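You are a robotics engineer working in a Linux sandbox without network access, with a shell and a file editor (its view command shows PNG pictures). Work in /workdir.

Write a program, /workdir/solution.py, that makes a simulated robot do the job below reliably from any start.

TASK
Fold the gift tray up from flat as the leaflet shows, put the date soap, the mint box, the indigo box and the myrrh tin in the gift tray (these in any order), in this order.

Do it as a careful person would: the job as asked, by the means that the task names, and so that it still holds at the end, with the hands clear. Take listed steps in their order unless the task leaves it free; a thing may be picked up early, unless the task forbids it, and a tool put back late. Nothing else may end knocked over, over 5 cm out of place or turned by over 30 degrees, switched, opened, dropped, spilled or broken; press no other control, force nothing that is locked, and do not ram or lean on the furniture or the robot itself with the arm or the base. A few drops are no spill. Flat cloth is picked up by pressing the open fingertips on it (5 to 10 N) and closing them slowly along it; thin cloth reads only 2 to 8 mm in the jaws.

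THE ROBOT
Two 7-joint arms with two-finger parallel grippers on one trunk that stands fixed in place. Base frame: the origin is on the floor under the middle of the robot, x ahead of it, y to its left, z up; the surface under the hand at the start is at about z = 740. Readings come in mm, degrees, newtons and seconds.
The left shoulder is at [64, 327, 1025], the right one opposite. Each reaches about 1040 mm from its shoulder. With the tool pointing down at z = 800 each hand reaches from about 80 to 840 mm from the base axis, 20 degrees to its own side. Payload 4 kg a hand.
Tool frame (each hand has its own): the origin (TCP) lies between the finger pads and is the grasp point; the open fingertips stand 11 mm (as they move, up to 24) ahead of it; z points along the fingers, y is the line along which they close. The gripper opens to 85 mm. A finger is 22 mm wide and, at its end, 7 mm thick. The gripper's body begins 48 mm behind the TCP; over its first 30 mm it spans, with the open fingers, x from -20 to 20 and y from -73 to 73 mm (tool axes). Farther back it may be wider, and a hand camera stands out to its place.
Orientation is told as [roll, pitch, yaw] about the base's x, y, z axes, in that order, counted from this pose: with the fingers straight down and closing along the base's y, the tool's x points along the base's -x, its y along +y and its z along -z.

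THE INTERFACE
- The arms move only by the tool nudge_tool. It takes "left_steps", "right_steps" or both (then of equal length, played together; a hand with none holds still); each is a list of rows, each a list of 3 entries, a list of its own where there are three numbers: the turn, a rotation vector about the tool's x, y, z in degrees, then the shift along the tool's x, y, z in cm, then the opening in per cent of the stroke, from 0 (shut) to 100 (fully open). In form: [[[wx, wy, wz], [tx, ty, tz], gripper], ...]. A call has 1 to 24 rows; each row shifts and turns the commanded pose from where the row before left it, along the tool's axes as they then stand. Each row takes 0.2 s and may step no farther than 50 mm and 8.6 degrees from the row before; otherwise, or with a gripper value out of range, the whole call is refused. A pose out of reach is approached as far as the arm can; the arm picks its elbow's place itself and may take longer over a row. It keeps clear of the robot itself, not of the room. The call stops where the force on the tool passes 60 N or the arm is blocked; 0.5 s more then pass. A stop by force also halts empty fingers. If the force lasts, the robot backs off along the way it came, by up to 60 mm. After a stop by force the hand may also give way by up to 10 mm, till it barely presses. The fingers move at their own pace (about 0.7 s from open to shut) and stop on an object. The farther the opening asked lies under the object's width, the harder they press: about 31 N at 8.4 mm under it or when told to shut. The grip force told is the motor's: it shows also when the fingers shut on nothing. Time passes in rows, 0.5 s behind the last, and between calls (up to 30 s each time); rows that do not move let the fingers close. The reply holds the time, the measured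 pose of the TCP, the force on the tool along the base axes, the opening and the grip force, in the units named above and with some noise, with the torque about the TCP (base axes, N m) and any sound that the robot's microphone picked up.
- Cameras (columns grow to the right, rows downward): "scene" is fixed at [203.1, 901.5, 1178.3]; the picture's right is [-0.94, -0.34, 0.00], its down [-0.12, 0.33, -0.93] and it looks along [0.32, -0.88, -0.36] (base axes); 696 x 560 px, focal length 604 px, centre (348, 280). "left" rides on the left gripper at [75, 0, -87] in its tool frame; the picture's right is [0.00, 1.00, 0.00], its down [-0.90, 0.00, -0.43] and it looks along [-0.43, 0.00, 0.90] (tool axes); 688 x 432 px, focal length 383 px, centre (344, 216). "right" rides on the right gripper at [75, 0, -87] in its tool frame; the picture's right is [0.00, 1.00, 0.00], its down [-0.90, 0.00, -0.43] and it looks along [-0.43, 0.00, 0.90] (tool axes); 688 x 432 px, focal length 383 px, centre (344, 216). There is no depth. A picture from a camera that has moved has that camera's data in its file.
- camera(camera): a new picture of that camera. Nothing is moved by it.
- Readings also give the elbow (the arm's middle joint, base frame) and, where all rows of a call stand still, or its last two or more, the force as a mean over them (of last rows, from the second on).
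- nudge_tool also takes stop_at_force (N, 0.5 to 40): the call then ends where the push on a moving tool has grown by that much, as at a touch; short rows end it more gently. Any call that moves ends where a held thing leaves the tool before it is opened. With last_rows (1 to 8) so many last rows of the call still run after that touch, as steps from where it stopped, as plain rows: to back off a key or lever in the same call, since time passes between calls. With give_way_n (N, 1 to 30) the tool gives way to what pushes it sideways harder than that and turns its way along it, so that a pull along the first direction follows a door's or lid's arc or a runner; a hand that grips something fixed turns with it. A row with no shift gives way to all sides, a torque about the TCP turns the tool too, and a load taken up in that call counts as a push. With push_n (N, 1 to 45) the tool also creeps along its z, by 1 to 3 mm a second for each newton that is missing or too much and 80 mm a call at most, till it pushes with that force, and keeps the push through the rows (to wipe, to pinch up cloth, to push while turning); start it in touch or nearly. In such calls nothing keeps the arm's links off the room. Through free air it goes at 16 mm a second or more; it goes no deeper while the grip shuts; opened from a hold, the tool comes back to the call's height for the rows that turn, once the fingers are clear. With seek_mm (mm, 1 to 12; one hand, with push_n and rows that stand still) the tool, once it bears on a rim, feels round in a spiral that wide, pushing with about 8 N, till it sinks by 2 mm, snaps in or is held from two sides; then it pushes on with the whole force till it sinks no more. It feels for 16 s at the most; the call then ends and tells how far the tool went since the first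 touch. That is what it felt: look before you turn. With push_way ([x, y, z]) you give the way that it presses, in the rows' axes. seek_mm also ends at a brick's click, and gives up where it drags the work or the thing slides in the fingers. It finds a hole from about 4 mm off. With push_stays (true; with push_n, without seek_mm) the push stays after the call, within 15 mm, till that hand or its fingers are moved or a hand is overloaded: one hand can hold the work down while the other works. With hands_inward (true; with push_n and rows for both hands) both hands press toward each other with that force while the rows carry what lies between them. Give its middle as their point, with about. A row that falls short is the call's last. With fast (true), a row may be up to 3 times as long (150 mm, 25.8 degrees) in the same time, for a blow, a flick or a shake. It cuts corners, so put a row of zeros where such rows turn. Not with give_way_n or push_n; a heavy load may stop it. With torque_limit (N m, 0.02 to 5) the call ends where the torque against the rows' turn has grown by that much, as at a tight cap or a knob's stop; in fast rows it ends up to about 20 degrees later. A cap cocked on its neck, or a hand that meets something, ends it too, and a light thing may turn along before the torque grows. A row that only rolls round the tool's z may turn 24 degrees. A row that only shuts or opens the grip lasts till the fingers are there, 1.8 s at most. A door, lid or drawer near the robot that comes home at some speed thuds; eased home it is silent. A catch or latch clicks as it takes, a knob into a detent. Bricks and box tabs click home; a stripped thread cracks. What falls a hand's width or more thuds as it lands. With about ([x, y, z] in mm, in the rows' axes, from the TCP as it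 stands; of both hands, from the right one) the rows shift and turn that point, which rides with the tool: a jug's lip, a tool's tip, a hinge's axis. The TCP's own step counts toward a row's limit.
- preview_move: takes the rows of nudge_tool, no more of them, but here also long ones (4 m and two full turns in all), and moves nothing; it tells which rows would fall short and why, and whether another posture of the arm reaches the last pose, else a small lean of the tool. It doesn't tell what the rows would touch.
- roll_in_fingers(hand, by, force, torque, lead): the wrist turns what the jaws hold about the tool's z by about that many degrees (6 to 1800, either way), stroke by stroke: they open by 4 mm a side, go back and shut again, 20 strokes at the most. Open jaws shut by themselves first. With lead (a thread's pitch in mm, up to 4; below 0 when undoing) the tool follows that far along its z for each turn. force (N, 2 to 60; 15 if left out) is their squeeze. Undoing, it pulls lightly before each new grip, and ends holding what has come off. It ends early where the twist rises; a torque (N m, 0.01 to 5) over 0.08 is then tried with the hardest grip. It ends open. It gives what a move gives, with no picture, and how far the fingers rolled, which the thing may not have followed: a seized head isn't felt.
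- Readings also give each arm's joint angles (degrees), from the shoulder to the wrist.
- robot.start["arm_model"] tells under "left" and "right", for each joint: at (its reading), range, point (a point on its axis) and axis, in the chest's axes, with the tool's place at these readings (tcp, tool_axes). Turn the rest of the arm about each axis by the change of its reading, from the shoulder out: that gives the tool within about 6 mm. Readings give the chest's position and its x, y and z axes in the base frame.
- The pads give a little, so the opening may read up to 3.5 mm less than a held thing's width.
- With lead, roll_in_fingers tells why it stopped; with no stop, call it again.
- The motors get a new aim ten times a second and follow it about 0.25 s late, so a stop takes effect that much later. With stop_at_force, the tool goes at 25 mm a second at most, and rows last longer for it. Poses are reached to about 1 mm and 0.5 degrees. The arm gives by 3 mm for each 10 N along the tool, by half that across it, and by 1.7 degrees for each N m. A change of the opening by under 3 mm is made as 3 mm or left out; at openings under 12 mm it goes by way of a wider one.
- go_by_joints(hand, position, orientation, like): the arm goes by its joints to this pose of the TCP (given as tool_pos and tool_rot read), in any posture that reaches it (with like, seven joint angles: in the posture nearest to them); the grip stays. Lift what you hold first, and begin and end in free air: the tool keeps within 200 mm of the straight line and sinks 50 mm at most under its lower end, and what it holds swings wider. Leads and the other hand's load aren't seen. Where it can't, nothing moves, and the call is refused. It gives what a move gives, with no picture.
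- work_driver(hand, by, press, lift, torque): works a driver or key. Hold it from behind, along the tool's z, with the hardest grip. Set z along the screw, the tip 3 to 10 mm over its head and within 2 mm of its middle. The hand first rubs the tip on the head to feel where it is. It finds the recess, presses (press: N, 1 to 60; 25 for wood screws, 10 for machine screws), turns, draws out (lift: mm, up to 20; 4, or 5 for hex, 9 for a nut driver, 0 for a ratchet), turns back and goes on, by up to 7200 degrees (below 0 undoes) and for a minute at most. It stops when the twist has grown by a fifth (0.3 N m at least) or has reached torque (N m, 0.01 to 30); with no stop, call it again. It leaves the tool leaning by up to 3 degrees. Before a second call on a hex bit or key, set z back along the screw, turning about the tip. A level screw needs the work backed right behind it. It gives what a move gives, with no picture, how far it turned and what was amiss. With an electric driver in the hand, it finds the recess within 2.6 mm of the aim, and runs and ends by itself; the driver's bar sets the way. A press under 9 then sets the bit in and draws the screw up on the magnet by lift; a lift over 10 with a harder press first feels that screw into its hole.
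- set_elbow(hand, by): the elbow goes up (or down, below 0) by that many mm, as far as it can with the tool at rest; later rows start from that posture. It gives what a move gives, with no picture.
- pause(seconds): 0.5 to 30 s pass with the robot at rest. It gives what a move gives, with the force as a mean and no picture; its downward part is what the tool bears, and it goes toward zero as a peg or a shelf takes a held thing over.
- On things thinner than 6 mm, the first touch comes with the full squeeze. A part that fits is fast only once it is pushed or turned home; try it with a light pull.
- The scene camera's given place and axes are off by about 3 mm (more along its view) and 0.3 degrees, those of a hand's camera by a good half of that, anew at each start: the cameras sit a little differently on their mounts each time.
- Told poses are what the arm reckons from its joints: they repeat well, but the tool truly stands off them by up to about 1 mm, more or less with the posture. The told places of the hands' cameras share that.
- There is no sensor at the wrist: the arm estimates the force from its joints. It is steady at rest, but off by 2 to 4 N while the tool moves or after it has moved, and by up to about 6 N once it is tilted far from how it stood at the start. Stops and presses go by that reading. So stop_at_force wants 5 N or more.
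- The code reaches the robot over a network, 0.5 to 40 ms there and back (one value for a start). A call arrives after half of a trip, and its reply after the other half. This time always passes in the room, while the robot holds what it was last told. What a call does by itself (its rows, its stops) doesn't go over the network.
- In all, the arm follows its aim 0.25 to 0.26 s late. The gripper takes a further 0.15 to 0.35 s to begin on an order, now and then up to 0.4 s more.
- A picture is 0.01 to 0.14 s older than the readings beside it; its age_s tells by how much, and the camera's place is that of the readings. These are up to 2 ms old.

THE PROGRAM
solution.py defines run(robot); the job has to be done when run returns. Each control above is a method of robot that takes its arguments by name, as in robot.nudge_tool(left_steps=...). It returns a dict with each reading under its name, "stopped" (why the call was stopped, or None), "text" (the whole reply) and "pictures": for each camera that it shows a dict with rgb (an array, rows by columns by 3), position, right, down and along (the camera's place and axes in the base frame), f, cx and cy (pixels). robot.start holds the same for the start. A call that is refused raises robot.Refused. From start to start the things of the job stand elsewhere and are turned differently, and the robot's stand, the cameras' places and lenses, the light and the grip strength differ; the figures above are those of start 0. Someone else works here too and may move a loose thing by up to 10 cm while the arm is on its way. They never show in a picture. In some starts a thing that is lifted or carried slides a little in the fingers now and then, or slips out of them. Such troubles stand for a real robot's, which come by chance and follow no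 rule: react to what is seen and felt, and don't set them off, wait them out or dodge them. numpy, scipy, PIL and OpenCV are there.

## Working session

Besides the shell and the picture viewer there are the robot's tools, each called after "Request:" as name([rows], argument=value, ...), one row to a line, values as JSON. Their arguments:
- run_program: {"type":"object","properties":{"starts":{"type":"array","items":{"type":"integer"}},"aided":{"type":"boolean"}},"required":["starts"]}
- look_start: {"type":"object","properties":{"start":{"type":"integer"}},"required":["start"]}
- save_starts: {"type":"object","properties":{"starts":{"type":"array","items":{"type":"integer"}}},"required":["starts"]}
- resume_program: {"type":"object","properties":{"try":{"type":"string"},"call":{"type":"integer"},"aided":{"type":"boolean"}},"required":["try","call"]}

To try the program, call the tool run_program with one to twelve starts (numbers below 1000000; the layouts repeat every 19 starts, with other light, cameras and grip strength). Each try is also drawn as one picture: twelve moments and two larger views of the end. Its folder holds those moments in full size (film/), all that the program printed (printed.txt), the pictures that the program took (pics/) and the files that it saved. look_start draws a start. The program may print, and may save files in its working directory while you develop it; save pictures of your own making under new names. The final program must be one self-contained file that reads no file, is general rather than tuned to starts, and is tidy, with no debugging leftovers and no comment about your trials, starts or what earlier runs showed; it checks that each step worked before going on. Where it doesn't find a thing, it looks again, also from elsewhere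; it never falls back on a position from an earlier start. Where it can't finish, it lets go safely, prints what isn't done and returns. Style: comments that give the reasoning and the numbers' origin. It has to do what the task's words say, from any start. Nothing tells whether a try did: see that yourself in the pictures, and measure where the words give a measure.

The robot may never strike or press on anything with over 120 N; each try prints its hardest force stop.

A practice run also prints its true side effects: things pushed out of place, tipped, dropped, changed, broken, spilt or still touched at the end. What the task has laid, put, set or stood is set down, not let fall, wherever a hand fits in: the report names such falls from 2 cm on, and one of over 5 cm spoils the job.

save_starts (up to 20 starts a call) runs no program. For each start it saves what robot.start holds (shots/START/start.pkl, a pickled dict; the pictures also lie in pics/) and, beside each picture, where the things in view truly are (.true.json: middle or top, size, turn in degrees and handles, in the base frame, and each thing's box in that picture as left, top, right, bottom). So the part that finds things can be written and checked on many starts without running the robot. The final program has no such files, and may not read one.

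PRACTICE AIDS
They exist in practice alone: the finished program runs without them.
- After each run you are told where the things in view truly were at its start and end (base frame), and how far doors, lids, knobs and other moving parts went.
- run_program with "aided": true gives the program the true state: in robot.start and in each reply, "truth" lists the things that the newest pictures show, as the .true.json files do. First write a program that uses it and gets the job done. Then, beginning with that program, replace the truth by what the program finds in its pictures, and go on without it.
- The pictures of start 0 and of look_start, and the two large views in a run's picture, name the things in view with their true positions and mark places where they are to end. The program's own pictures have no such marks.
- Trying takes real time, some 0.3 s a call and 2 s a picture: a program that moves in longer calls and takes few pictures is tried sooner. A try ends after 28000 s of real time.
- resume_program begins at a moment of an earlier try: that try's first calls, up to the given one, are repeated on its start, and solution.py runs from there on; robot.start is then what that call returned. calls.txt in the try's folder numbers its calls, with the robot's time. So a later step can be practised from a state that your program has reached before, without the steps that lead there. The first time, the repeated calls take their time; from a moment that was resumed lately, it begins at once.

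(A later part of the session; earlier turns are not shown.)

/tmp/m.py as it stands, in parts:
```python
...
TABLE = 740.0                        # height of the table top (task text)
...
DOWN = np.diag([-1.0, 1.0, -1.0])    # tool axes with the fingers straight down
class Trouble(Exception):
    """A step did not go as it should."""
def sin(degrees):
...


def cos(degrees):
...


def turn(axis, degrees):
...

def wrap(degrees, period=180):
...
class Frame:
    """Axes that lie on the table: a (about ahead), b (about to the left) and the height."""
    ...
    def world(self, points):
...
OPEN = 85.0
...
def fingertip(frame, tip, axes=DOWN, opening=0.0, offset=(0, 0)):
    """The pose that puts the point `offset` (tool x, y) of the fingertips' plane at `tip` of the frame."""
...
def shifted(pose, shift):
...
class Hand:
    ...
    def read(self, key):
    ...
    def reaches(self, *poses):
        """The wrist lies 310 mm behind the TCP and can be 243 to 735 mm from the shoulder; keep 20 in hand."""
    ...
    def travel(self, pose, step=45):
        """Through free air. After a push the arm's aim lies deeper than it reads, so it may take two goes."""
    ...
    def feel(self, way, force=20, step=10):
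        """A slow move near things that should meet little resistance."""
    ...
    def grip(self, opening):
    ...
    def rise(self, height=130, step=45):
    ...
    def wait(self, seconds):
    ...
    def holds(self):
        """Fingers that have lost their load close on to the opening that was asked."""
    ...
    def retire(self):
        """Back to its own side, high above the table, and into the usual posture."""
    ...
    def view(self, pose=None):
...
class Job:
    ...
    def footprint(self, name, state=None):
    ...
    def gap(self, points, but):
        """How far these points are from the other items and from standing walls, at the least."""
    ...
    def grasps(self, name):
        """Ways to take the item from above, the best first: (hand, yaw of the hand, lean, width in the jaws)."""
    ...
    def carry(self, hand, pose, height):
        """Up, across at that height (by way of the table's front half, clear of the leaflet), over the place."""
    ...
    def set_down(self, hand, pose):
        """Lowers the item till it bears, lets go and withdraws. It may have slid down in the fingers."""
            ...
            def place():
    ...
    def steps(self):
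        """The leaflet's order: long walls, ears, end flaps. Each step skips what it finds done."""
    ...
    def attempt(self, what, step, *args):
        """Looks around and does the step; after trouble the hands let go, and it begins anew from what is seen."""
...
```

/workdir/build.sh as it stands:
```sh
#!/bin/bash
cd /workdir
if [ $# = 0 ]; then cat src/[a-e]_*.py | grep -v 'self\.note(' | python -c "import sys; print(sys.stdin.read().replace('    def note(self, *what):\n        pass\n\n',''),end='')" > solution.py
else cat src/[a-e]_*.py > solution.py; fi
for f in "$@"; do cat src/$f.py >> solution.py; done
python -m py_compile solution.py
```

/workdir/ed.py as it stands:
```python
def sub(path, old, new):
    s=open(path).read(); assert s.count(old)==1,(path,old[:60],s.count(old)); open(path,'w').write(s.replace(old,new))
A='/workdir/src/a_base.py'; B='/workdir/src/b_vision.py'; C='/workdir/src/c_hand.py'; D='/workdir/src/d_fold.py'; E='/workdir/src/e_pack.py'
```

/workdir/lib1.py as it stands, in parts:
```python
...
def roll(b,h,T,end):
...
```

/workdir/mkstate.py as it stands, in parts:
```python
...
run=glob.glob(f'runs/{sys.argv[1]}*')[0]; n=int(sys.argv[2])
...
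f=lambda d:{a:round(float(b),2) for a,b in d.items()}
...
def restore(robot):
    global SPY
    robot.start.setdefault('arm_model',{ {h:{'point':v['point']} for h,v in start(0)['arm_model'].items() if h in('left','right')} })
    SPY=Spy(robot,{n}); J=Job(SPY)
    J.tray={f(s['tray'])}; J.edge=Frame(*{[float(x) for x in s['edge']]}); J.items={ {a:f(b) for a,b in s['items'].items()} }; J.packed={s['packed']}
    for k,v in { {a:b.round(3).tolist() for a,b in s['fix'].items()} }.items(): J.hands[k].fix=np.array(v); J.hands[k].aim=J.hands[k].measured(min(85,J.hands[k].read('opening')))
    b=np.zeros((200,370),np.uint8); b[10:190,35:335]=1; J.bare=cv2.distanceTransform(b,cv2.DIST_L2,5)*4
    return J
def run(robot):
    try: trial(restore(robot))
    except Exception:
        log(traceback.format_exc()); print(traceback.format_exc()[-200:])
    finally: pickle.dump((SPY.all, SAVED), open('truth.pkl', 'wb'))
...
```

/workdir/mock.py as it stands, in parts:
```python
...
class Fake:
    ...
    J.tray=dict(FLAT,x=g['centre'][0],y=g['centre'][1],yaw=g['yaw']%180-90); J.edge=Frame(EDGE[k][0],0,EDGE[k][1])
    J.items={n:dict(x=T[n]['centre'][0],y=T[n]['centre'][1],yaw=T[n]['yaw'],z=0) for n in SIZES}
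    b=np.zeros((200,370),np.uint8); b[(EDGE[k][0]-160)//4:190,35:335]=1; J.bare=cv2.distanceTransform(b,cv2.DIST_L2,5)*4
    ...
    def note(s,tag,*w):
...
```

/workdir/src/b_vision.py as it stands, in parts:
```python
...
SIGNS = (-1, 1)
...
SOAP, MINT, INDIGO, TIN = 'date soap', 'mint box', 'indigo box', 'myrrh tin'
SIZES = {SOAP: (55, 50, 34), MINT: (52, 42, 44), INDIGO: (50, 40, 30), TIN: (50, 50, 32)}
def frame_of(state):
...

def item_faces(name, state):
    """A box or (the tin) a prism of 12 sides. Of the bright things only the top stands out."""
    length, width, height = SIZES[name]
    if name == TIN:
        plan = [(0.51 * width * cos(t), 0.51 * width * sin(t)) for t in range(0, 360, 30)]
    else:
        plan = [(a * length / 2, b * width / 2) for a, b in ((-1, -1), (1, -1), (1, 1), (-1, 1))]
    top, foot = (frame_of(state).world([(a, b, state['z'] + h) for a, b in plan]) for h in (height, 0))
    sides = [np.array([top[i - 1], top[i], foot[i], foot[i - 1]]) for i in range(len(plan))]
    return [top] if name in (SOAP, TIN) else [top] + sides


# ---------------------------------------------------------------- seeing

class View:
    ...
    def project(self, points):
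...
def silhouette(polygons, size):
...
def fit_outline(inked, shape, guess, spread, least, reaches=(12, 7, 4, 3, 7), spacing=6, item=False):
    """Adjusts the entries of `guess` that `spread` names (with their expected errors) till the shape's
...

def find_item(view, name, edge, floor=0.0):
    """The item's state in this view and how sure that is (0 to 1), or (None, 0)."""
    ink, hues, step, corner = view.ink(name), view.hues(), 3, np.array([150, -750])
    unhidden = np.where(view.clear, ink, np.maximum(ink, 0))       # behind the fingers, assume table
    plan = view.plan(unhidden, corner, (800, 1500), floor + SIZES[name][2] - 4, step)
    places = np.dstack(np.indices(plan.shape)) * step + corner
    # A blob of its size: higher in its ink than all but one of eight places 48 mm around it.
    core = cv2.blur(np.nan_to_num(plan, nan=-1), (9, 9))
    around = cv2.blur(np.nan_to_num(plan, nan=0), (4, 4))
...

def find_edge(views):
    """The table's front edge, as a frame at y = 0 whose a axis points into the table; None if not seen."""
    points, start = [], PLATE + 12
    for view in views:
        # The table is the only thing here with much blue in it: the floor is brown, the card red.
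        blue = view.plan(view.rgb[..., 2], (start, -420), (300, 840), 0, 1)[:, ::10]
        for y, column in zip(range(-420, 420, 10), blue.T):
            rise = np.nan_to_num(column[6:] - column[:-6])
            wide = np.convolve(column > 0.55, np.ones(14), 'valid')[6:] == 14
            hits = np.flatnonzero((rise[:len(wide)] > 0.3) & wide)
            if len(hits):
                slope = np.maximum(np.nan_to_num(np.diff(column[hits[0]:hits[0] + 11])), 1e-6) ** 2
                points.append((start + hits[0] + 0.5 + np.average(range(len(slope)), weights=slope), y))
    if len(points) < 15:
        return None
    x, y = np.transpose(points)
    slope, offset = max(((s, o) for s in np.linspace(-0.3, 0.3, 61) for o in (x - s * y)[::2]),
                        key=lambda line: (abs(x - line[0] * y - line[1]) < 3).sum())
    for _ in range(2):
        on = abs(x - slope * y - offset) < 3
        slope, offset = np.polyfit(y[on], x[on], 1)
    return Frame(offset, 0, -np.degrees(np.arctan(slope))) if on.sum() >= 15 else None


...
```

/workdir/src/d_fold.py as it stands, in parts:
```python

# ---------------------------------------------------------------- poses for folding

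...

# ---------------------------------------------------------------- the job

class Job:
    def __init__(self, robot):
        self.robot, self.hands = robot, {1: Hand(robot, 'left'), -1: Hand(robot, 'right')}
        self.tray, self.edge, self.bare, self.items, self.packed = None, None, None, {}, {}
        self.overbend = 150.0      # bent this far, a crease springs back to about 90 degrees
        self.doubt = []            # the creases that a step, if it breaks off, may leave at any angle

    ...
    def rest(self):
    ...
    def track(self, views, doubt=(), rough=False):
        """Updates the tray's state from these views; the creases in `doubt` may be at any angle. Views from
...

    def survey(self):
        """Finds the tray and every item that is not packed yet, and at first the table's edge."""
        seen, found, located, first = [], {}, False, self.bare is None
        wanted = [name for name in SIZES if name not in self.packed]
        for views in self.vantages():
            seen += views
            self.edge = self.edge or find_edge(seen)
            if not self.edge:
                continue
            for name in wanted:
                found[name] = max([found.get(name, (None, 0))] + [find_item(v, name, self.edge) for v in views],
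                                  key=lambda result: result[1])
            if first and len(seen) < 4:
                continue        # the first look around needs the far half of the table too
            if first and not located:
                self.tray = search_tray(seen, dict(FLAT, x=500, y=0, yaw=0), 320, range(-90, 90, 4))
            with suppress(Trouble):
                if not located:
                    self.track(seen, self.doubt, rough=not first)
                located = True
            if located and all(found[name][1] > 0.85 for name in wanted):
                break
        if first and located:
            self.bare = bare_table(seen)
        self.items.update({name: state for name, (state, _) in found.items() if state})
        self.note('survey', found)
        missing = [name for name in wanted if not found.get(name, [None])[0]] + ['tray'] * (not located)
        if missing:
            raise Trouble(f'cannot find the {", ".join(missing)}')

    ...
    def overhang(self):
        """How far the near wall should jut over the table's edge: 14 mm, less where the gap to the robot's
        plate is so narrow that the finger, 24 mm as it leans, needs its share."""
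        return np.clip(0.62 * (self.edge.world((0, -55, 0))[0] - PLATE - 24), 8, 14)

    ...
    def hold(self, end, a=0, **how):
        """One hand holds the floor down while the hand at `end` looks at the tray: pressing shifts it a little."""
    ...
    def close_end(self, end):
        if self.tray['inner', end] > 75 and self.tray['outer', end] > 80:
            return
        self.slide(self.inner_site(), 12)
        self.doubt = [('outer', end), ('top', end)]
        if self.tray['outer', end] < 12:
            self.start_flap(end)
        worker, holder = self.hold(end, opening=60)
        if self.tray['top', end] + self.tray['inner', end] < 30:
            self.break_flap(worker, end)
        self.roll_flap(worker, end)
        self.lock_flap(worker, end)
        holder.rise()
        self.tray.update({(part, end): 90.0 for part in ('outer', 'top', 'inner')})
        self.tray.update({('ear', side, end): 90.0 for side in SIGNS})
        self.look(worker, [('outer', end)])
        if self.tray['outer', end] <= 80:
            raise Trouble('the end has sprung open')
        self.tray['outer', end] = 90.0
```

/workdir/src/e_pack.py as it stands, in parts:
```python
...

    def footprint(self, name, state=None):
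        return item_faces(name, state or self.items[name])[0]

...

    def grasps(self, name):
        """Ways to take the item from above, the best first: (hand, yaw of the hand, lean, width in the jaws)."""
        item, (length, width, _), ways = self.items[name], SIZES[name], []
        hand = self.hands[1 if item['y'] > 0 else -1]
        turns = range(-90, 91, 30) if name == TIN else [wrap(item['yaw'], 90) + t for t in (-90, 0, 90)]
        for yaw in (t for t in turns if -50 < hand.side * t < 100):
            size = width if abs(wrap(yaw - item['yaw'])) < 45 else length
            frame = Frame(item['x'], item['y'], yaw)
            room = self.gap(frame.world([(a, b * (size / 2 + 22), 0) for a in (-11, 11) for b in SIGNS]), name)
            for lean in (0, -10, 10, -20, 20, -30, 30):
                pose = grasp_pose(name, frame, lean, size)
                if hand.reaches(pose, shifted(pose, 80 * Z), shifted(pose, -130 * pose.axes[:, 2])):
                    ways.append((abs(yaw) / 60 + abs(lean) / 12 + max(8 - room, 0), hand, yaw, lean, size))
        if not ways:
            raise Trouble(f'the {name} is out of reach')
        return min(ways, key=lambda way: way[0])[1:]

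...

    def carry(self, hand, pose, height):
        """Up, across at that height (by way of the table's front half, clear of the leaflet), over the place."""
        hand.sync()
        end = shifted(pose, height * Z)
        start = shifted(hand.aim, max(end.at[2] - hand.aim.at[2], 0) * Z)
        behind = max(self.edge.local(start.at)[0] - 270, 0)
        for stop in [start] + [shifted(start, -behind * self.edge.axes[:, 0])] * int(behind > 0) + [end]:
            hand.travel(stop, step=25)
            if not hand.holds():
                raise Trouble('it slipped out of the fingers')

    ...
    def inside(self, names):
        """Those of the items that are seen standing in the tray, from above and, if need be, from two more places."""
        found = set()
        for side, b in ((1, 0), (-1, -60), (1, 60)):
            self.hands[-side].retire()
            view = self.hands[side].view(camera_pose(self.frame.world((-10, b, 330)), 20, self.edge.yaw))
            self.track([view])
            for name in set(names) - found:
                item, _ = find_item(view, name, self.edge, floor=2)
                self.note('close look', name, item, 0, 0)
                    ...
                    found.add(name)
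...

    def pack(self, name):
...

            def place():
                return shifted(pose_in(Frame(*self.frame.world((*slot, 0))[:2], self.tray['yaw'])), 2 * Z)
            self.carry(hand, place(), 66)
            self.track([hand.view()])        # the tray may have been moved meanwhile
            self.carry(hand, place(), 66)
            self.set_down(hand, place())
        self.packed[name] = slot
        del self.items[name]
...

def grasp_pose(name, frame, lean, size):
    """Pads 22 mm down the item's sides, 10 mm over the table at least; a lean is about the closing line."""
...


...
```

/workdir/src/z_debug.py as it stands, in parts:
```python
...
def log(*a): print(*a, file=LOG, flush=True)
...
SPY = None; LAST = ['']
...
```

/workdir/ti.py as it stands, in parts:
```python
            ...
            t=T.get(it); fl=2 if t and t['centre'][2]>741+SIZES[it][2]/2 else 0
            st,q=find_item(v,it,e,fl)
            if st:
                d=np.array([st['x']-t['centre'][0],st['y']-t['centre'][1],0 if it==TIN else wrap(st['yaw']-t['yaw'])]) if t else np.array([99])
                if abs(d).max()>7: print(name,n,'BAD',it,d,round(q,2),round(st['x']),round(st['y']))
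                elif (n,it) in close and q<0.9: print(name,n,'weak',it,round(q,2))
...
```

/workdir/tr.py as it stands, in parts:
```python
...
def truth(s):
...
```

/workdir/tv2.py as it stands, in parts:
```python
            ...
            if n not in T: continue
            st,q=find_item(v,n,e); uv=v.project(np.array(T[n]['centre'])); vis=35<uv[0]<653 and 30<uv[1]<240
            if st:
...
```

Request:
run_program(starts=[14,17], aided=true)

```text
start 14: the program ran to its end; ended at 820 s after 455 calls; force stops 0; side effects: none; picture: runs/043_start14/film.png
truly, at the start (base frame, mm): gift tray middle [389.0, -177.0, 741.0], turned 60.0 degrees; date soap middle [389.0, 197.0, 757.0], turned 119.0 degrees; gift tray inside top [385.0, -175.0, 742.0], turned 60.0 degrees; mint box middle [482.0, 103.0, 762.0], turned 14.0 degrees; indigo box middle [378.0, -464.0, 755.0], turned 152.0 degrees; myrrh tin middle [464.0, -384.0, 756.0], turned -18.0 degrees; gift tray right inner wall middle [484.0, -15.0, 741.0], turned to 0.0 degrees (shut 90.0, open 0.0); gift tray right wall top middle [470.0, -39.0, 741.0], turned to 0.0 degrees (shut 90.0, open 0.0); gift tray right outer wall middle [456.0, -63.0, 741.0], turned to 0.0 degrees (shut 90.0, open 0.0); gift tray left front ear middle [399.0, -337.0, 741.0], turned to 0.0 degrees (shut 90.0, open 0.0); gift tray right front ear middle [534.0, -109.0, 741.0], turned to 0.0 degrees (shut 90.0, open 0.0); gift tray right back ear middle [378.0, -17.0, 741.0], turned to 0.0 degrees (shut 90.0, open 0.0); leaflet middle [676.0, -187.0, 873.0], turned -104.0 degrees; gift tray front wall middle [468.0, -224.0, 741.0], turned to 0.0 degrees (shut 90.0, open 0.0); gift tray left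 outer wall middle [322.0, -291.0, 741.0], turned to 0.0 degrees (shut 90.0, open 0.0); gift tray left wall top middle [307.0, -315.0, 741.0], turned to 0.0 degrees (shut 90.0, open 0.0)
truly, at the end (base frame, mm): gift tray middle [389.0, -20.0, 741.0], turned 87.0 degrees; date soap middle [419.0, 21.0, 759.0], turned 88.0 degrees; gift tray inside top [385.0, -19.0, 742.0], turned 87.0 degrees; mint box middle [360.0, 24.0, 764.0], turned -3.0 degrees; indigo box middle [418.0, -63.0, 757.0], turned 177.0 degrees; myrrh tin middle [354.0, -59.0, 758.0], turned -21.0 degrees; gift tray left wall top middle [383.0, -123.0, 793.0], turned to 95.4 degrees (shut 90.0, open 0.0); gift tray right wall top middle [394.0, 84.0, 793.0], turned to 88.4 degrees (shut 90.0, open 0.0); gift tray left outer wall middle [383.0, -125.0, 767.0], turned to 89.5 degrees (shut 90.0, open 0.0); gift tray left inner wall middle [383.0, -120.0, 767.0], turned to 83.8 degrees (shut 90.0, open 0.0); gift tray left front ear middle [420.0, -125.0, 766.0], turned to 89.6 degrees (shut 90.0, open 0.0); gift tray left back ear middle [346.0, -121.0, 766.0], turned to 89.6 degrees (shut 90.0, open 0.0); gift tray right outer wall middle [394.0, 86.0, 767.0], turned to 89.5 degrees (shut 90.0, open 0.0); gift tray right back ear middle [357.0, 86.0, 766.0], turned to 89.6 degrees (shut 90.0, open 0.0); gift tray right inner wall middle [394.0, 81.0, 768.0], turned to 90.8 degrees (shut 90.0, open 0.0)
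truly, parts that move: gift tray right inner wall turns from 90 (shut) to 0 (open) degrees: 0 at the start, -0.2 to 95.9 on the way, 90.8 at the end; gift tray right wall top turns from 90 (shut) to 0 (open) degrees: 0 at the start, 0 to 103.7 on the way, 88.4 at the end; gift tray right outer wall turns from 90 (shut) to 0 (open) degrees: 0 at the start, 0 to 90.5 on the way, 89.5 at the end; gift tray left front ear turns from 90 (shut) to 0 (open) degrees: 0 at the start, -30.8 to 143.5 on the way, 89.6 at the end; gift tray right front ear turns from 90 (shut) to 0 (open) degrees: 0 at the start, -30.8 to 146.7 on the way, 89.6 at the end; gift tray right back ear turns from 90 (shut) to 0 (open) degrees: 0 at the start, -37.1 to 146.6 on the way, 89.6 at the end; gift tray front wall turns from 90 (shut) to 0 (open) degrees: 0 at the start, 0 to 150.7 on the way, 89.3 at the end; gift tray left outer wall turns from 90 (shut) to 0 (open) degrees: 0 at the start, 0 to 90.5 on the way, 89.5 at the end
The tray is folded and packed.

start 17: the program ran to its end; ended at 803 s after 480 calls; force stops 0; side effects: none; picture: runs/043_start17/film.png
truly, at the start (base frame, mm): gift tray middle [382.0, 42.0, 741.0], turned -88.0 degrees; date soap middle [279.0, 362.0, 757.0], turned -91.0 degrees; gift tray inside top [386.0, 42.0, 742.0], turned -88.0 degrees; mint box middle [549.0, 277.0, 762.0], turned -51.0 degrees; indigo box middle [458.0, -225.0, 755.0], turned 114.0 degrees; myrrh tin middle [621.0, -304.0, 756.0], turned 82.0 degrees; gift tray right back ear middle [478.0, -87.0, 741.0], turned to 0.0 degrees (shut 90.0, open 0.0); gift tray right inner wall middle [389.0, -146.0, 741.0], turned to 0.0 degrees (shut 90.0, open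 0.0); gift tray right wall top middle [388.0, -118.0, 741.0], turned to 0.0 degrees (shut 90.0, open 0.0); gift tray right outer wall middle [387.0, -90.0, 741.0], turned to 0.0 degrees (shut 90.0, open 0.0); gift tray left back ear middle [468.0, 178.0, 741.0], turned to 0.0 degrees (shut 90.0, open 0.0); gift tray right front ear middle [297.0, -94.0, 741.0], turned to 0.0 degrees (shut 90.0, open 0.0); gift tray left inner wall middle [375.0, 230.0, 741.0], turned to 0.0 degrees (shut 90.0, open 0.0); gift tray back wall middle [474.0, 46.0, 741.0], turned to 0.0 degrees (shut 90.0, open 0.0); gift tray left wall top middle [376.0, 202.0, 741.0], turned to 0.0 degrees (shut 90.0, open 0.0); gift tray left outer wall middle [377.0, 174.0, 741.0], turned to 0.0 degrees (shut 90.0, open 0.0)
truly, at the end (base frame, mm): gift tray middle [388.0, 10.0, 741.0], turned -83.0 degrees; date soap middle [414.0, 56.0, 759.0], turned -82.0 degrees; gift tray inside top [392.0, 10.0, 742.0], turned -83.0 degrees; mint box middle [352.0, 48.0, 764.0], turned -83.0 degrees; indigo box middle [425.0, -28.0, 757.0], turned 99.0 degrees; myrrh tin middle [365.0, -36.0, 758.0], turned 77.0 degrees; gift tray left wall top middle [375.0, 113.0, 793.0], turned to 88.7 degrees (shut 90.0, open 0.0); gift tray right wall top middle [400.0, -93.0, 793.0], turned to 90.9 degrees (shut 90.0, open 0.0); gift tray left outer wall middle [375.0, 115.0, 767.0], turned to 89.5 degrees (shut 90.0, open 0.0); gift tray left back ear middle [412.0, 117.0, 766.0], turned to 89.6 degrees (shut 90.0, open 0.0); gift tray left inner wall middle [376.0, 110.0, 768.0], turned to 90.5 degrees (shut 90.0, open 0.0); gift tray left front ear middle [339.0, 108.0, 766.0], turned to 89.6 degrees (shut 90.0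, open 0.0); gift tray right front ear middle [364.0, -98.0, 766.0], turned to 89.6 degrees (shut 90.0, open 0.0); gift tray right outer wall middle [401.0, -96.0, 767.0], turned to 89.5 degrees (shut 90.0, open 0.0); gift tray right inner wall middle [400.0, -91.0, 767.0], turned to 88.3 degrees (shut 90.0, open 0.0)
truly, parts that move: gift tray right back ear turns from 90 (shut) to 0 (open) degrees: 0 at the start, -27.7 to 147 on the way, 89.6 at the end; gift tray right inner wall turns from 90 (shut) to 0 (open) degrees: 0 at the start, -0.8 to 96.1 on the way, 88.3 at the end; gift tray right wall top turns from 90 (shut) to 0 (open) degrees: 0 at the start, 0 to 103.2 on the way, 90.9 at the end; gift tray right outer wall turns from 90 (shut) to 0 (open) degrees: 0 at the start, 0 to 90.8 on the way, 89.5 at the end; gift tray left back ear turns from 90 (shut) to 0 (open) degrees: 0 at the start, -27.7 to 146.3 on the way, 89.6 at the end; gift tray right front ear turns from 90 (shut) to 0 (open) degrees: 0 at the start, -22.6 to 148 on the way, 89.6 at the end; gift tray left inner wall turns from 90 (shut) to 0 (open) degrees: 0 at the start, 0 to 103.8 on the way, 90.5 at the end; gift tray back wall turns from 90 (shut) to 0 (open) degrees: 0 at the start, 0 to 149.9 on the way, 89.5 at the end
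pack the myrrh tin: the right hand was stopped: stopped in row 3 (right hand): the held thing left the tool; the commanded pose is now the measured one
The tray is folded and packed.
```

```bash
cd /workdir && cat > sl.sh <<'EOF'
#!/bin/bash
# short log of the last N runs
cd /workdir; for d in $(ls -d runs/* | tail -$1); do echo "== $d"; grep -E "${2:-trouble|STOP|TEXT|rim|squeeze 0|None|Error}" $d/log.txt | sed -E 's/ e[-+][-+]=[-0-9\/]+//g' | cut -c1-${3:-170}; done
EOF
chmod +x sl.sh; ./sl.sh 2
```

```text
== runs/043_start14
[106 186s] rim 6.7 8.0 | x=318 y=-7 yaw=-4 | F [-3  2 15] [0 0 2]
[150 263s] rim 7.7 7.0 | x=317 y=-8 yaw=-4 w+=20 | F [-4  4 22] [1 0 1]
[307 596s] squeeze 0 6.4 | x=388 y=-18 yaw=-3 t-=74 i-=106 o-=90 w+=86 w-=86 | F [-5  2 20] [ 2  8 -8]
   TEXT 311 heard: click, click
[365 704s] squeeze 0 6.4 | x=389 y=-19 yaw=-3 t+=85 i+=95 o+=90 i-=84 o-=90 t-=95 w+=89 | F [-1 -5 -5] [2 4 7]
   TEXT 369 heard: click, click
== runs/043_start17
[82 122s] rim 14.0 43.1 | x=342 y=11 yaw=7 | F [-2  3 15] [ 0  0 -1]
[104 162s] rim 12.1 44.8 | x=344 y=11 yaw=7 w+=20 | F [-4  4 22] [-1  0  0]
[294 533s] squeeze 0 6.4 | x=386 y=13 yaw=7 t-=86 i-=94 o-=90 w+=87 w-=86 | F [-1  1 21] [-1  3  0]
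   TEXT 296 heard: click, click
[352 639s] squeeze 0 6.4 | x=388 y=10 yaw=7 t+=80 i+=100 o+=90 i-=88 o-=90 t-=91 w+=90 | F [ 1 -6 -1] [-4  1 18]
   TEXT 356 heard: click, click
   STOP 451 stopped in row 3 (right hand): the held thing left the tool; the commanded pose is now the measured one
[452 766s] trouble pack the myrrh tin the right hand was stopped: stopped in row 3 (right hand): the held thing left the tool; the commanded pose is now the measured one 
```

```bash
cd /workdir && sed -E 's/ [eotiw][-+]+=[-0-9\/]+//g' runs/043_start17/log.txt | cut -c1-150 | tail -24; grep -E "set down|gripped" runs/043_start1[47]/log.txt | cut -d'|' -f1 | cut -d']' -f2 | tr '\n' ';'; sed -n 1,40p runs/043_start14/log.txt | grep -E "track|rim|calib" | cut -c1-200 | head -20
```

```text
[427 731s] survey indi 532,-234 1.00 myrr 619,-303 1.00
[429 733s] close look indigo box [ 531.8 -235.2  112.1] [532.0, -236.0, 755.0] 114.0 0 [22.5  0. ]
[432 739s] gripped indigo box 50 49.6 18.9 | x=388 y=10 yaw=7 | F [1 0 0] [-1  0  0]
[435 743s] track x=388.5/388 y=9.8/10 yaw=7.2/7 q=0.79 e=2.7,0.4
[438 748s] set down -0.0 49.6 18.9 | x=388 y=10 yaw=7 | F [1 0 0] [-1  0  1]
[444 754s] track x=390.9/388 y=10.1/10 yaw=7.0/7 q=1.00 e=0.3,0.3
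[444 754s] survey myrr 618,-303 1.00
[446 756s] close look myrrh tin [ 620.4 -303.6    0. ] [621.0, -304.0, 756.0] 82.0 0 [0 0]
[449 762s] gripped myrrh tin 50 48.7 19.0 | x=388 y=10 yaw=7 | F [1 0 0] [ 0  0 -1]
   STOP 451 stopped in row 3 (right hand): the held thing left the tool; the commanded pose is now the measured one
[452 766s] trouble pack the myrrh tin the right hand was stopped: stopped in row 3 (right hand): the held thing left the tool; the commanded pose is n
[459 774s] track x=390.9/388 y=11.3/10 yaw=6.9/7 q=1.00 e=0.3,0.4
[459 774s] survey myrr 539,-303 1.00
[461 776s] close look myrrh tin [ 541.1 -303.8   -0. ] [541.0, -305.0, 756.0] 70.0 0 [0 0]
[464 781s] gripped myrrh tin 50 48.7 19.6 | x=388 y=10 yaw=7 | F [1 2 1] [-1  1  1]
[467 786s] track x=389.2/388 y=9.6/10 yaw=7.0/7 q=0.86 e=0.3,0.2
[470 791s] set down 0.9 48.7 19.0 | x=388 y=10 yaw=7 | F [1 2 1] [-1  0  0]
[476 796s] track x=391.0/388 y=10.2/10 yaw=7.0/7 q=1.00 e=0.3,0.3
[476 796s] survey
[478 799s] track x=388.2/388 y=9.0/10 yaw=7.0/7 q=1.00 e=0.9,0.3
[478 799s] close look myrrh tin [364.7 -36.1   0. ] [365.0, -36.0, 758.0] 77.0 0 [0 0]
[478 799s] close look date soap [413.7  55.7  97.8] [414.0, 56.0, 759.0] -82.0 0 [0 0]
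[478 799s] close look indigo box [423.9 -27.4  98.2] [425.0, -28.0, 757.0] 99.0 0 [0 0]
[478 799s] close look mint box [352.8  47.1  96.4] [352.0, 48.0, 764.0] -83.0 0 [0 0]
 gripped date soap 55 54.7 24.8 ; set down -0.1 54.7 24.4 ; gripped mint box 42 41.2 20.1 ; set down 0.6 41.2 19.9 ; gripped date soap 55 55.7 24.9 ; set down -0.4 55.7 24.4 ; gripped mint box 42 41.2 20.1 ; set down -0.1 41.2 20.3 ; gripped indigo box 40 39.6 19.8 ; set down -0.1 39.6 20.2 ; gripped myrrh tin 50 49.2 19.9 ; set down -0.3 48.8 20.3 ; gripped indigo box 50 49.3 16.7 ; set down 0.9 49.3 16.8 ; gripped date soap 55 55.7 20.6 ; set down -0.0 55.2 19.9 ; gripped mint box 52 51.5 16.7 ; set down 0.1 51.5 16.2 ; gripped indigo box 50 49.6 18.9 ; set down -0.0 49.6 18.9 ; gripped myrrh tin 50 48.7 19.0 ; gripped myrrh tin 50 48.7 19.6 ; set down 0.9 48.7 19.0 ;[14 30s] track x=388.0/389 y=-177.9/-177 yaw=-30.7/-30 q=0.97 e=0.2,0.3
[28 48s] track x=387.5/389 y=-177.9/-177 yaw=-30.7/-30 q=0.97 e=0.3,0.3
[42 71s] track x=387.6/389 y=-177.8/-177 yaw=-30.7/-30 q=0.98 e=0.3,0.3
[51 92s] track x=327.6/327 y=-11.8/-12 yaw=1.3/1 q=0.90 e=0.3,0.3
[62 110s] track x=320.4/321 y=-8.0/-7 yaw=-4.7/-5 q=0.96 e=0.2,0.3
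[80 144s] calibrated x=321.3/321 y=-8.1/-7 yaw=-4.5/-5 0.92 [0.59, -0.28, -0.55, 0.0, -0.01, 0.0] [-0.28, 1.01, 0.2, 0.07, 0.01, 0.05] [207.4   0.  740. ] -3.95
[82 144s] track x=321.2/321 y=-8.7/-7 yaw=-4.6/-5 q=0.93 e=0.2,0.5
[91 160s] track x=319.7/320 y=-6.5/-7 yaw=-4.3/-4 q=0.92 e=0.2,0.3
[100 176s] track x=317.2/318 y=-5.9/-7 yaw=-4.0/-4 q=0.90 e=0.3,0.3
[106 186s] track x=318.7/318 y=-7.3/-7 yaw=-4.2/-4 q=0.97 e=0.2,0.3
[106 186s] rim 6.7 8.0 | x=318 y=-7 yaw=-4 | F [-3  2 15] [0 0 2]
[116 205s] track w+=15/20 x=320.8/320 y=-7.2/-6 yaw=-4.9/-5 q=0.99 e=0.2,0.3
[122 213s] track w+=17 x=320.0/320 y=-7.5/-6 yaw=-4.8/-5 q=0.94 e=0.2,0.5
[131 229s] track w+=18/20 x=318.0/318 y=-6.7/-7 yaw=-3.7/-4 q=0.92 e=0.3,0.3
[142 248s] track w+=18/20 x=317.3/317 y=-8.7/-8 yaw=-4.0/-4 q=1.00 e=0.2,0.3
[150 263s] track w+=18/20 x=317.5/317 y=-8.5/-8 yaw=-4.0/-4 q=0.98 e=0.2,0.3
[150 263s] rim 7.7 7.0 | x=317 y=-8 yaw=-4 w+=20 | F [-4  4 22] [1 0 1]
[160 292s] track w-=85/84 e-+=-12/-1 w+=18/20 x=318.2/318 y=-10.4/-9 yaw=-3.5/-3 q=0.97 e=0.6,0.3
[169 318s] track w-=91/90 e--=-18/-18 e-+=-12/-18 w+=17/20 x=318.1/318 y=-9.6/-9 yaw=-3.5/-4 q=0.97 e=0.5,0.3
[177 326s] track w-=91 e--=-20/-18 e-+=-20/-18 w+=18 x=318.4/318 y=-9.6/-9 yaw=-3.5/-4 q=0.97 e=0.3,0.5
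```

View /workdir/runs/043_start17/film.png

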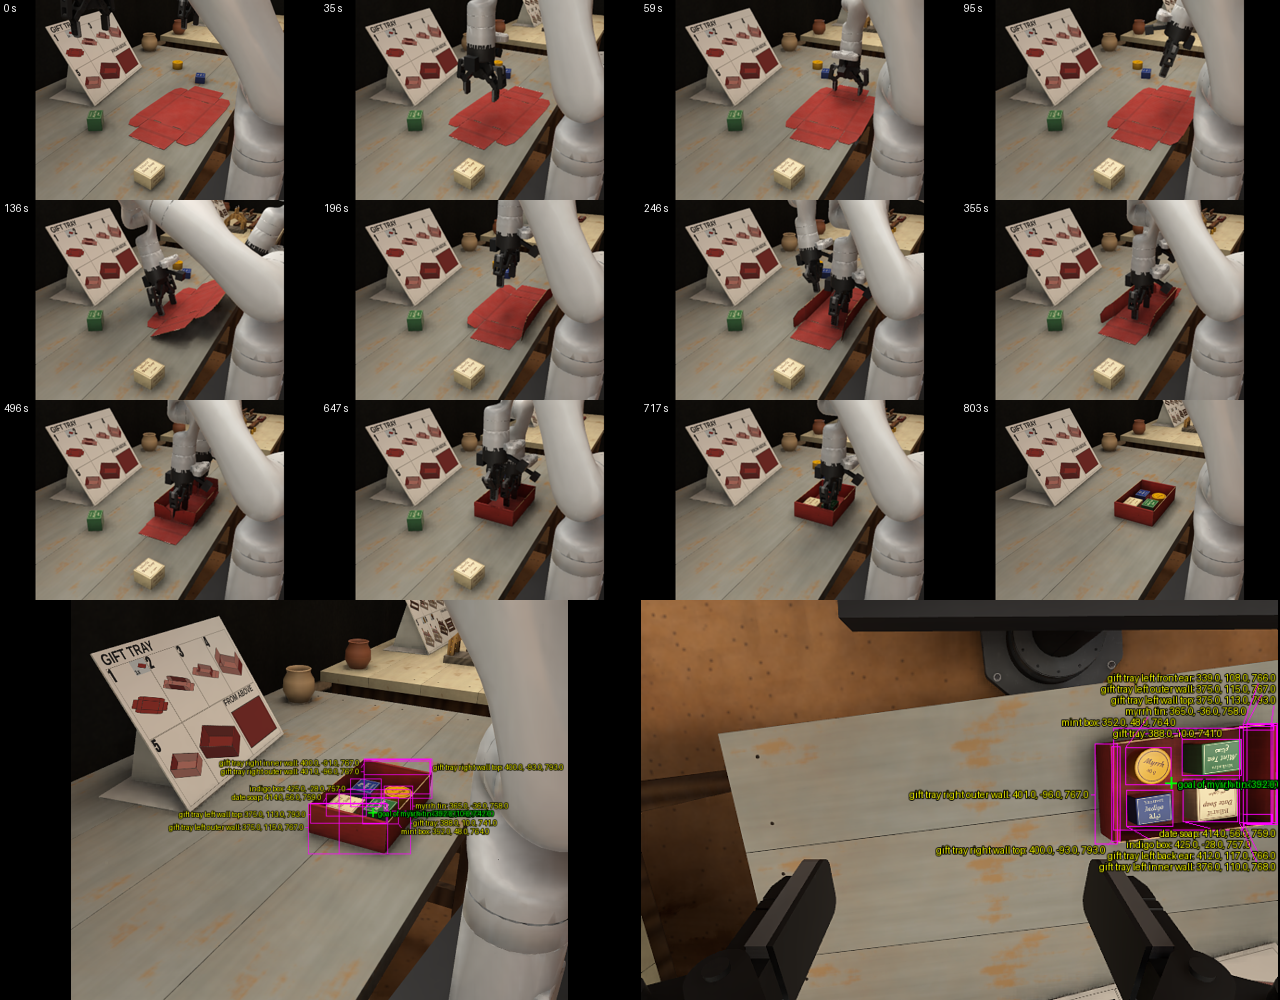

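```bash
cd /workdir && cp -r src src_bak2 && python - <<'EOF'
from ed import *
sub(D,"worker, holder = self.hold(end, opening=60)","worker, holder = self.hold(end, opening=42)      # wider, its knuckles would bear on the other end's wall")
sub(D,"0.62 * (self.edge","0.68 * (self.edge")
s=open(B).read()
i=s.index("def item_faces("); j=s.index("# ---------------------------------------------------------------- seeing")
s=s[:i]+'''def stances(name):
    """The item's length, width and height as it stands, and as it may lie after a fall."""
    length, width, height = SIZES[name]
    return list(dict.fromkeys([(length, width, height), (length, height, width), (width, height, length)]))


def is_round(item):
    return item['size'] == SIZES[TIN]


def item_faces(name, item):
    """A box or (the standing tin) a prism of 12 sides. Of the bright things only the top stands out;
    a tin on its side is widest at half its height."""
    length, width, height = item['size']
    if is_round(item):
        plan = [(0.51 * width * cos(t), 0.51 * width * sin(t)) for t in range(0, 360, 30)]
    else:
        plan = [(a * length / 2, b * width / 2) for a, b in ((-1, -1), (1, -1), (1, 1), (-1, 1))]
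        height /= 2 if name == TIN else 1
    top, foot = (frame_of(item).world([(a, b, item['z'] + h) for a, b in plan]) for h in (height, 0))
    sides = [np.array([top[i - 1], top[i], foot[i], foot[i - 1]]) for i in range(len(plan))]
    return [top] if name in (SOAP, TIN) else [top] + sides


'''+s[j:]
i=s.index("def find_item("); j=s.index("def find_edge(views)")
s=s[:i]+'''def blobs(view, ink, height, edge):
    """Places on the table where the ink is higher than at all but one of eight places 48 mm around: (x, y, by)."""
    step, corner = 3, np.array([150, -750])
    unhidden = np.where(view.clear, ink, np.maximum(ink, 0))       # behind the fingers, assume table
    plan = view.plan(unhidden, corner, (800, 1500), height, step)
    places = np.dstack(np.indices(plan.shape)) * step + corner
    core = cv2.blur(np.nan_to_num(plan, nan=-1), (9, 9))
    around = cv2.blur(np.nan_to_num(plan, nan=0), (4, 4))
    ring = np.sort([np.roll(around, (round(16 * cos(t)), round(16 * sin(t))), (0, 1)) for t in range(0, 360, 45)], 0)
    contrast = (core - ring[-2]) * ((places - edge.origin[:2]) @ edge.axes[:2, 0] > 0)
    for _ in range(8):
        peak = np.unravel_index(contrast.argmax(), contrast.shape)
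        by, near = contrast[peak], np.linalg.norm(places - places[peak], axis=2)
        if by < 0.08:
            return
        yield *np.average(places[near < 25], 0, np.maximum(contrast[near < 25] - 0.7 * by, 0)), by
        contrast[near < 50] = 0


def find_item(view, name, edge, sizes, floor=0.0):
    """The item's state in this view, in one of these stances, and how sure that is (0 to 1); or (None, 0)."""
    def has_colour(guess):
        top = silhouette([view.project(item_faces(name, guess)[0])], ink.shape) > 0
        green, blue, yellow = (np.percentile(hues[k][top], 75) for k in (MINT, INDIGO, TIN))
        if max(green, blue) > 0.06:
            return name == (MINT if green > 0.06 else INDIGO)
        return (name == SOAP and yellow < 0.45) or (name == TIN and yellow > 0.15)
    ink, hues, best = view.ink(name), view.hues(), (None, 0)
    least = 0.8 if name == SOAP else 0.7       # the leaflet's white fields match the soap on three sides
    for x, y, by in blobs(view, ink, floor + sizes[0][2] - 4, edge):
        if not has_colour(dict(x=x, y=y, z=floor, yaw=0, size=sizes[0])):
            continue
        reach = round(11 * view.focus / np.linalg.norm(view.eye - (x, y, TABLE + 30)))      # 11 mm
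        for size in sizes:
            guess = dict(x=x, y=y, z=floor, size=size)
            for yaw in (0,) if is_round(guess) else range(0, 180, 30):
                item, share, _ = fit_outline([(view, ink)], lambda s, v: item_faces(name, s), dict(guess, yaw=yaw),
                                             dict(x=8, y=8, yaw=1 if is_round(guess) else 20), 0.3 * by,
                                             (reach, 7, 5, 4, 3), spacing=5, item=True)
                share -= 0.1 * (size != sizes[0])
                if share > max(best[1], least):
                    best = (item, share)
            if best[1] > 0.85:
                return best
    return best


'''+s[j:]
open(B,'w').write(s)
sub(D,"""                found[name] = max([found.get(name, (None, 0))] + [find_item(v, name, self.edge) for v in views],
                                  key=lambda result: result[1])
""","""                results = [find_item(view, name, self.edge, self.sizes(name)) for view in views]
                found[name] = max(found.get(name, (None, 0)), *results, key=lambda result: result[1])
""")
sub(D,"""    def survey(self):""","""    def sizes(self, name):
        return stances(name) if name in self.upset else [SIZES[name]]

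    def survey(self):""")
sub(D,"""        self.doubt = []   ""","""        self.upset = set()         # the items that had a mishap, and may no longer stand upright
        self.doubt = []   """)
s=open(E).read()
i=s.index("    def grasps("); j=s.index("    def carry(")
s=s[:i]+'''    def best_grasp(self, name):
        """The hand, its yaw and its lean: square to the item, with room for the fingers, and turned and leaning
        as little as may be. A hand turns freely toward the robot's middle, but not far away from it."""
        item, ways = self.items[name], []
        hand = self.hands[1 if item['y'] > 0 else -1]
        turns = range(-90, 91, 30) if is_round(item) else [wrap(item['yaw'], 90) + t for t in (-90, 0, 90)]
        for yaw in (t for t in turns if -50 < hand.side * t < 135):
            frame, span = Frame(item['x'], item['y'], yaw), span_of(item, yaw)
            room = self.gap(frame.world([(a, b * (span / 2 + out), 0)
                                         for a in (-11, 11) for b in SIGNS for out in (14, 22)]), name)
            for lean in (0, -10, 10, -20, 20, -30, 30):
                pose = grasp_pose(item, frame, lean, span)
                if hand.reaches(pose, shifted(pose, 80 * Z), shifted(pose, -130 * pose.axes[:, 2])):
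                    ways.append((abs(yaw) / 60 + abs(lean) / 12 + max(8 - room, 0), yaw, lean))
        if not ways:
            raise Trouble(f'the {name} is out of reach')
        return hand, *min(ways)[1:]

    def pick(self, name):
        """Takes the item, after a last look from just above it. Returns the hand, its yaw, and a function that
        gives the hand's pose for any frame in which the item is to stand."""
        for _ in range(4):
            hand, yaw, lean = self.best_grasp(name)
            self.hands[-hand.side].retire()
            before = self.items[name]
            pose = grasp_pose(before, Frame(before['x'], before['y'], yaw), lean, OPEN)
            item, _ = find_item(hand.view(shifted(pose, -130 * pose.axes[:, 2])), name, self.edge, self.sizes(name))
            self.note('close look', name, item, yaw, lean)
            if not item:
                self.survey()
                continue
            self.items[name] = item
            skew = 0 if is_round(item) else wrap(item['yaw'] - yaw, 90)
            if np.hypot(item['x'] - before['x'], item['y'] - before['y']) < 15 and abs(skew) < 15:
                break
        else:
            raise Trouble(f'the {name} is not to be seen from near')
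        yaw, span = yaw + skew, span_of(item, yaw + skew)

        def pose_in(frame):
            # 6 mm under its width the jaws press with 12 to 25 N: enough to carry it, and no dent.
            return grasp_pose(item, frame, lean, span)._replace(opening=span - 6)
        pose = pose_in(Frame(item['x'], item['y'], yaw))._replace(opening=span + 28)
        hand.travel(shifted(pose, -55 * pose.axes[:, 2]))
        hand.feel([pose], 10)
        hand.grip(span - 6)
        self.note('gripped', name, span, hand.read('opening'), hand.read('grip_force'))
        if not hand.holds() or hand.read('opening') > span + 4.5:
            hand.grip(span + 28)
            raise Trouble(f'the {name} is not between the fingers')
        hand.carrying = True
        return hand, yaw, pose_in

    @contextmanager
    def holding(self, name):
        """Picks the item up; if there is trouble while it is still in the hand, it goes back where it stood."""
        hand = None
        try:
            hand, yaw, pose_in = self.pick(name)
            home = hand.aim
            yield hand, yaw, pose_in
        except Trouble:
            self.upset.add(name)
            if hand and hand.carrying:
                hand.wait(1)
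                if hand.holds():
                    self.carry(hand, home, 80)
                    self.set_down(hand, home)
            raise

'''+s[j:]
i=s.index("def grasp_pose("); j=s.index("def run(robot)")
s=s[:i]+s[j:]
open(E,'w').write(s)
sub(D,"# ---------------------------------------------------------------- the job",'''def span_of(item, yaw):
    """The item's width between the jaws of a hand at this yaw."""
    return item['size'][1 if abs(wrap(yaw - item['yaw'])) < 45 else 0]


def grasp_pose(item, frame, lean, opening):
    """Pads 22 mm down the item's sides, with their tips 10 to 20 mm over the table; a lean is about the
    closing line."""
    axes = turn(Y, lean) @ DOWN
    tips = np.clip(item['size'][2] - 22, 10, 20)
    return fingertip(frame, (tips + 10) * Z + 10 * axes[:, 2], axes, opening)


# ---------------------------------------------------------------- the job''')
sub(D,"poses for folding","poses of the fingers")
sub(E,"""    def footprint(self, name, state=None):
        return item_faces(name, state or self.items[name])[0]""","""    def footprint(self, name):
        return item_faces(name, self.items[name])[0]""")
sub(E,"find_item(view, name, self.edge, floor=2)","find_item(view, name, self.edge, self.sizes(name), floor=2)")
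sub(E,"""            def place():
                return shifted(pose_in(Frame(*self.frame.world((*slot, 0))[:2], self.tray['yaw'])), 2 * Z)
            self.carry(hand, place(), 66)
            self.track([hand.view()])        # the tray may have been moved meanwhile
            self.carry(hand, place(), 66)
            self.set_down(hand, place())
""","""            def place(a, b):
                return shifted(pose_in(Frame(*self.frame.world((a, b, 0))[:2], self.tray['yaw'])), 2 * Z)
            # The tray may have been moved meanwhile; from over the near row the camera sees its rim.
            self.carry(hand, place(-31, slot[1]), 66)
            self.track([hand.view()])
            self.carry(hand, place(*slot), 66)
            self.set_down(hand, place(*slot))
""")
sub('ti.py',"find_item(v,it,e,fl)","find_item(v,it,e,stances(it),fl)")
sub('ti.py',"if abs(d).max()>7:","if abs(d).max()>7 or st['size']!=SIZES[it]:")
sub('tv2.py',"find_item(v,n,e)","find_item(v,n,e,[SIZES[n]])")
sub('mock.py',"yaw=T[n]['yaw'],z=0)","yaw=T[n]['yaw'],z=0,size=SIZES[n])")
sub('mkstate.py',"{a:f(b) for a,b in s['items'].items()}","{a:dict(f({k:v for k,v in b.items() if k!='size'}),size=off.SIZES[a]) for a,b in s['items'].items()}")
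EOF
time ./py ti.py 041_start0 042 043_start14 043_start17 | grep -v "MISS.* 2 \[" ; ./py tv2.py; python mock.py | grep -v '{}'
```

```text
042 426 BAD mint box [ 0.4 -3.  89. ] 0.82 361 38
043_start14 418 MISS myrrh tin  0 [508.6 218.9]
043_start14 450 BAD indigo box [-1.3  3.8  4.3] 0.7 417 -59
043_start17 28 BAD indigo box [ 0.7  3.6 -1.3] 0.86 533 -232
043_start17 68 BAD indigo box [-0.8  3.3 -0.3] 0.83 531 -233
043_start17 98 BAD indigo box [-0.9  3.7 -0.6] 0.89 531 -232
043_start17 122 BAD indigo box [-1.   3.4 -1.7] 0.86 531 -233
043_start17 163 BAD indigo box [-0.7  3.3 -0.2] 0.86 531 -233
043_start17 208 BAD indigo box [-1.1  3.8 -1.4] 0.84 531 -232
043_start17 244 BAD indigo box [-0.8  3.6 -1.3] 0.89 531 -232
043_start17 368 BAD indigo box [-0.7  3.1 -0.9] 0.83 531 -233
043_start17 393 BAD indigo box [-1.2  3.1 -0.9] 0.87 531 -233
043_start17 419 BAD indigo box [-0.7  3.2 -0.8] 0.83 531 -233
043_start17 443 BAD indigo box [ -0.4   5.3 -89.8] 0.82 425 -23
043_start17 458 BAD indigo box [ -0.6   5.  -89.7] 0.89 424 -23
043_start17 475 BAD indigo box [ -0.6   5.1 -89.6] 0.84 424 -23
date soap 24 [1.3 0.  0. ] [1.6 1.7 0.4] [0.9, 0.95, 1.0]
mint box 29 [ 1.4  0.1 -0.5] [2.4 1.7 1. ] [0.79, 0.88, 1.0]
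indigo box 36 [ 0.   0.8 -0.1] [1.7 1.3 1. ] [0.76, 0.93, 1.0]
myrrh tin 29 [-0.9  1.6  0. ] [1.5 1.8 0. ] [0.71, 0.98, 1.0]
real	2m11.161s
user	2m10.094s
sys	0m1.016s
```

```bash
cd /workdir && python - <<'EOF'
from ed import *
sub(D,"with their tips 10 to 20 mm over","with their tips 10 to 16 mm over")
sub(D,"- 22, 10, 20)","- 22, 10, 16)")
EOF
grep -n -E "^\[(35[5-9]|36[0-9]) " runs/043_start17/log.txt | cut -c1-60; python mkstate.py 043_start17 362 && cat > src/x_trial.py <<'EOF'
def drop(J,name,a,b):
    J.survey()
    hand,_,pose_in=J.pick(name)
    p=pose_in(Frame(*J.frame.world((a,b,0))[:2],J.tray['yaw']+12))
    J.carry(hand,p,68); hand.carrying=False; hand.grip(80); hand.wait(1); hand.rise(); J.upset.add(name)
    hand.view(); log('DROPPED',name,{k:SPY.truth.get(name,{}).get(k) for k in('centre','tilt','yaw')})
def trial(J):
    drop(J,SOAP,0,113); drop(J,TIN,0,-113); drop(J,MINT,-60,20); drop(J,INDIGO,74,-40)
    for st in J.steps()[8:]:
        if not J.attempt(*st): break
    J.rest()
EOF
./build.sh z_debug y_state x_trial
```

```text
69:[357 646s] pressed 2 | x=388 y=10 yaw=7 t+=89 i+=90 o+=89
70:[362 650s] track w-=89/89 o-=90/90 t-=90/91 i-=90/88 e--=
71:[368 658s] track w-=86 o-=90/90 t-=90/91 i-=90/88 e--=90/
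state from 362
```

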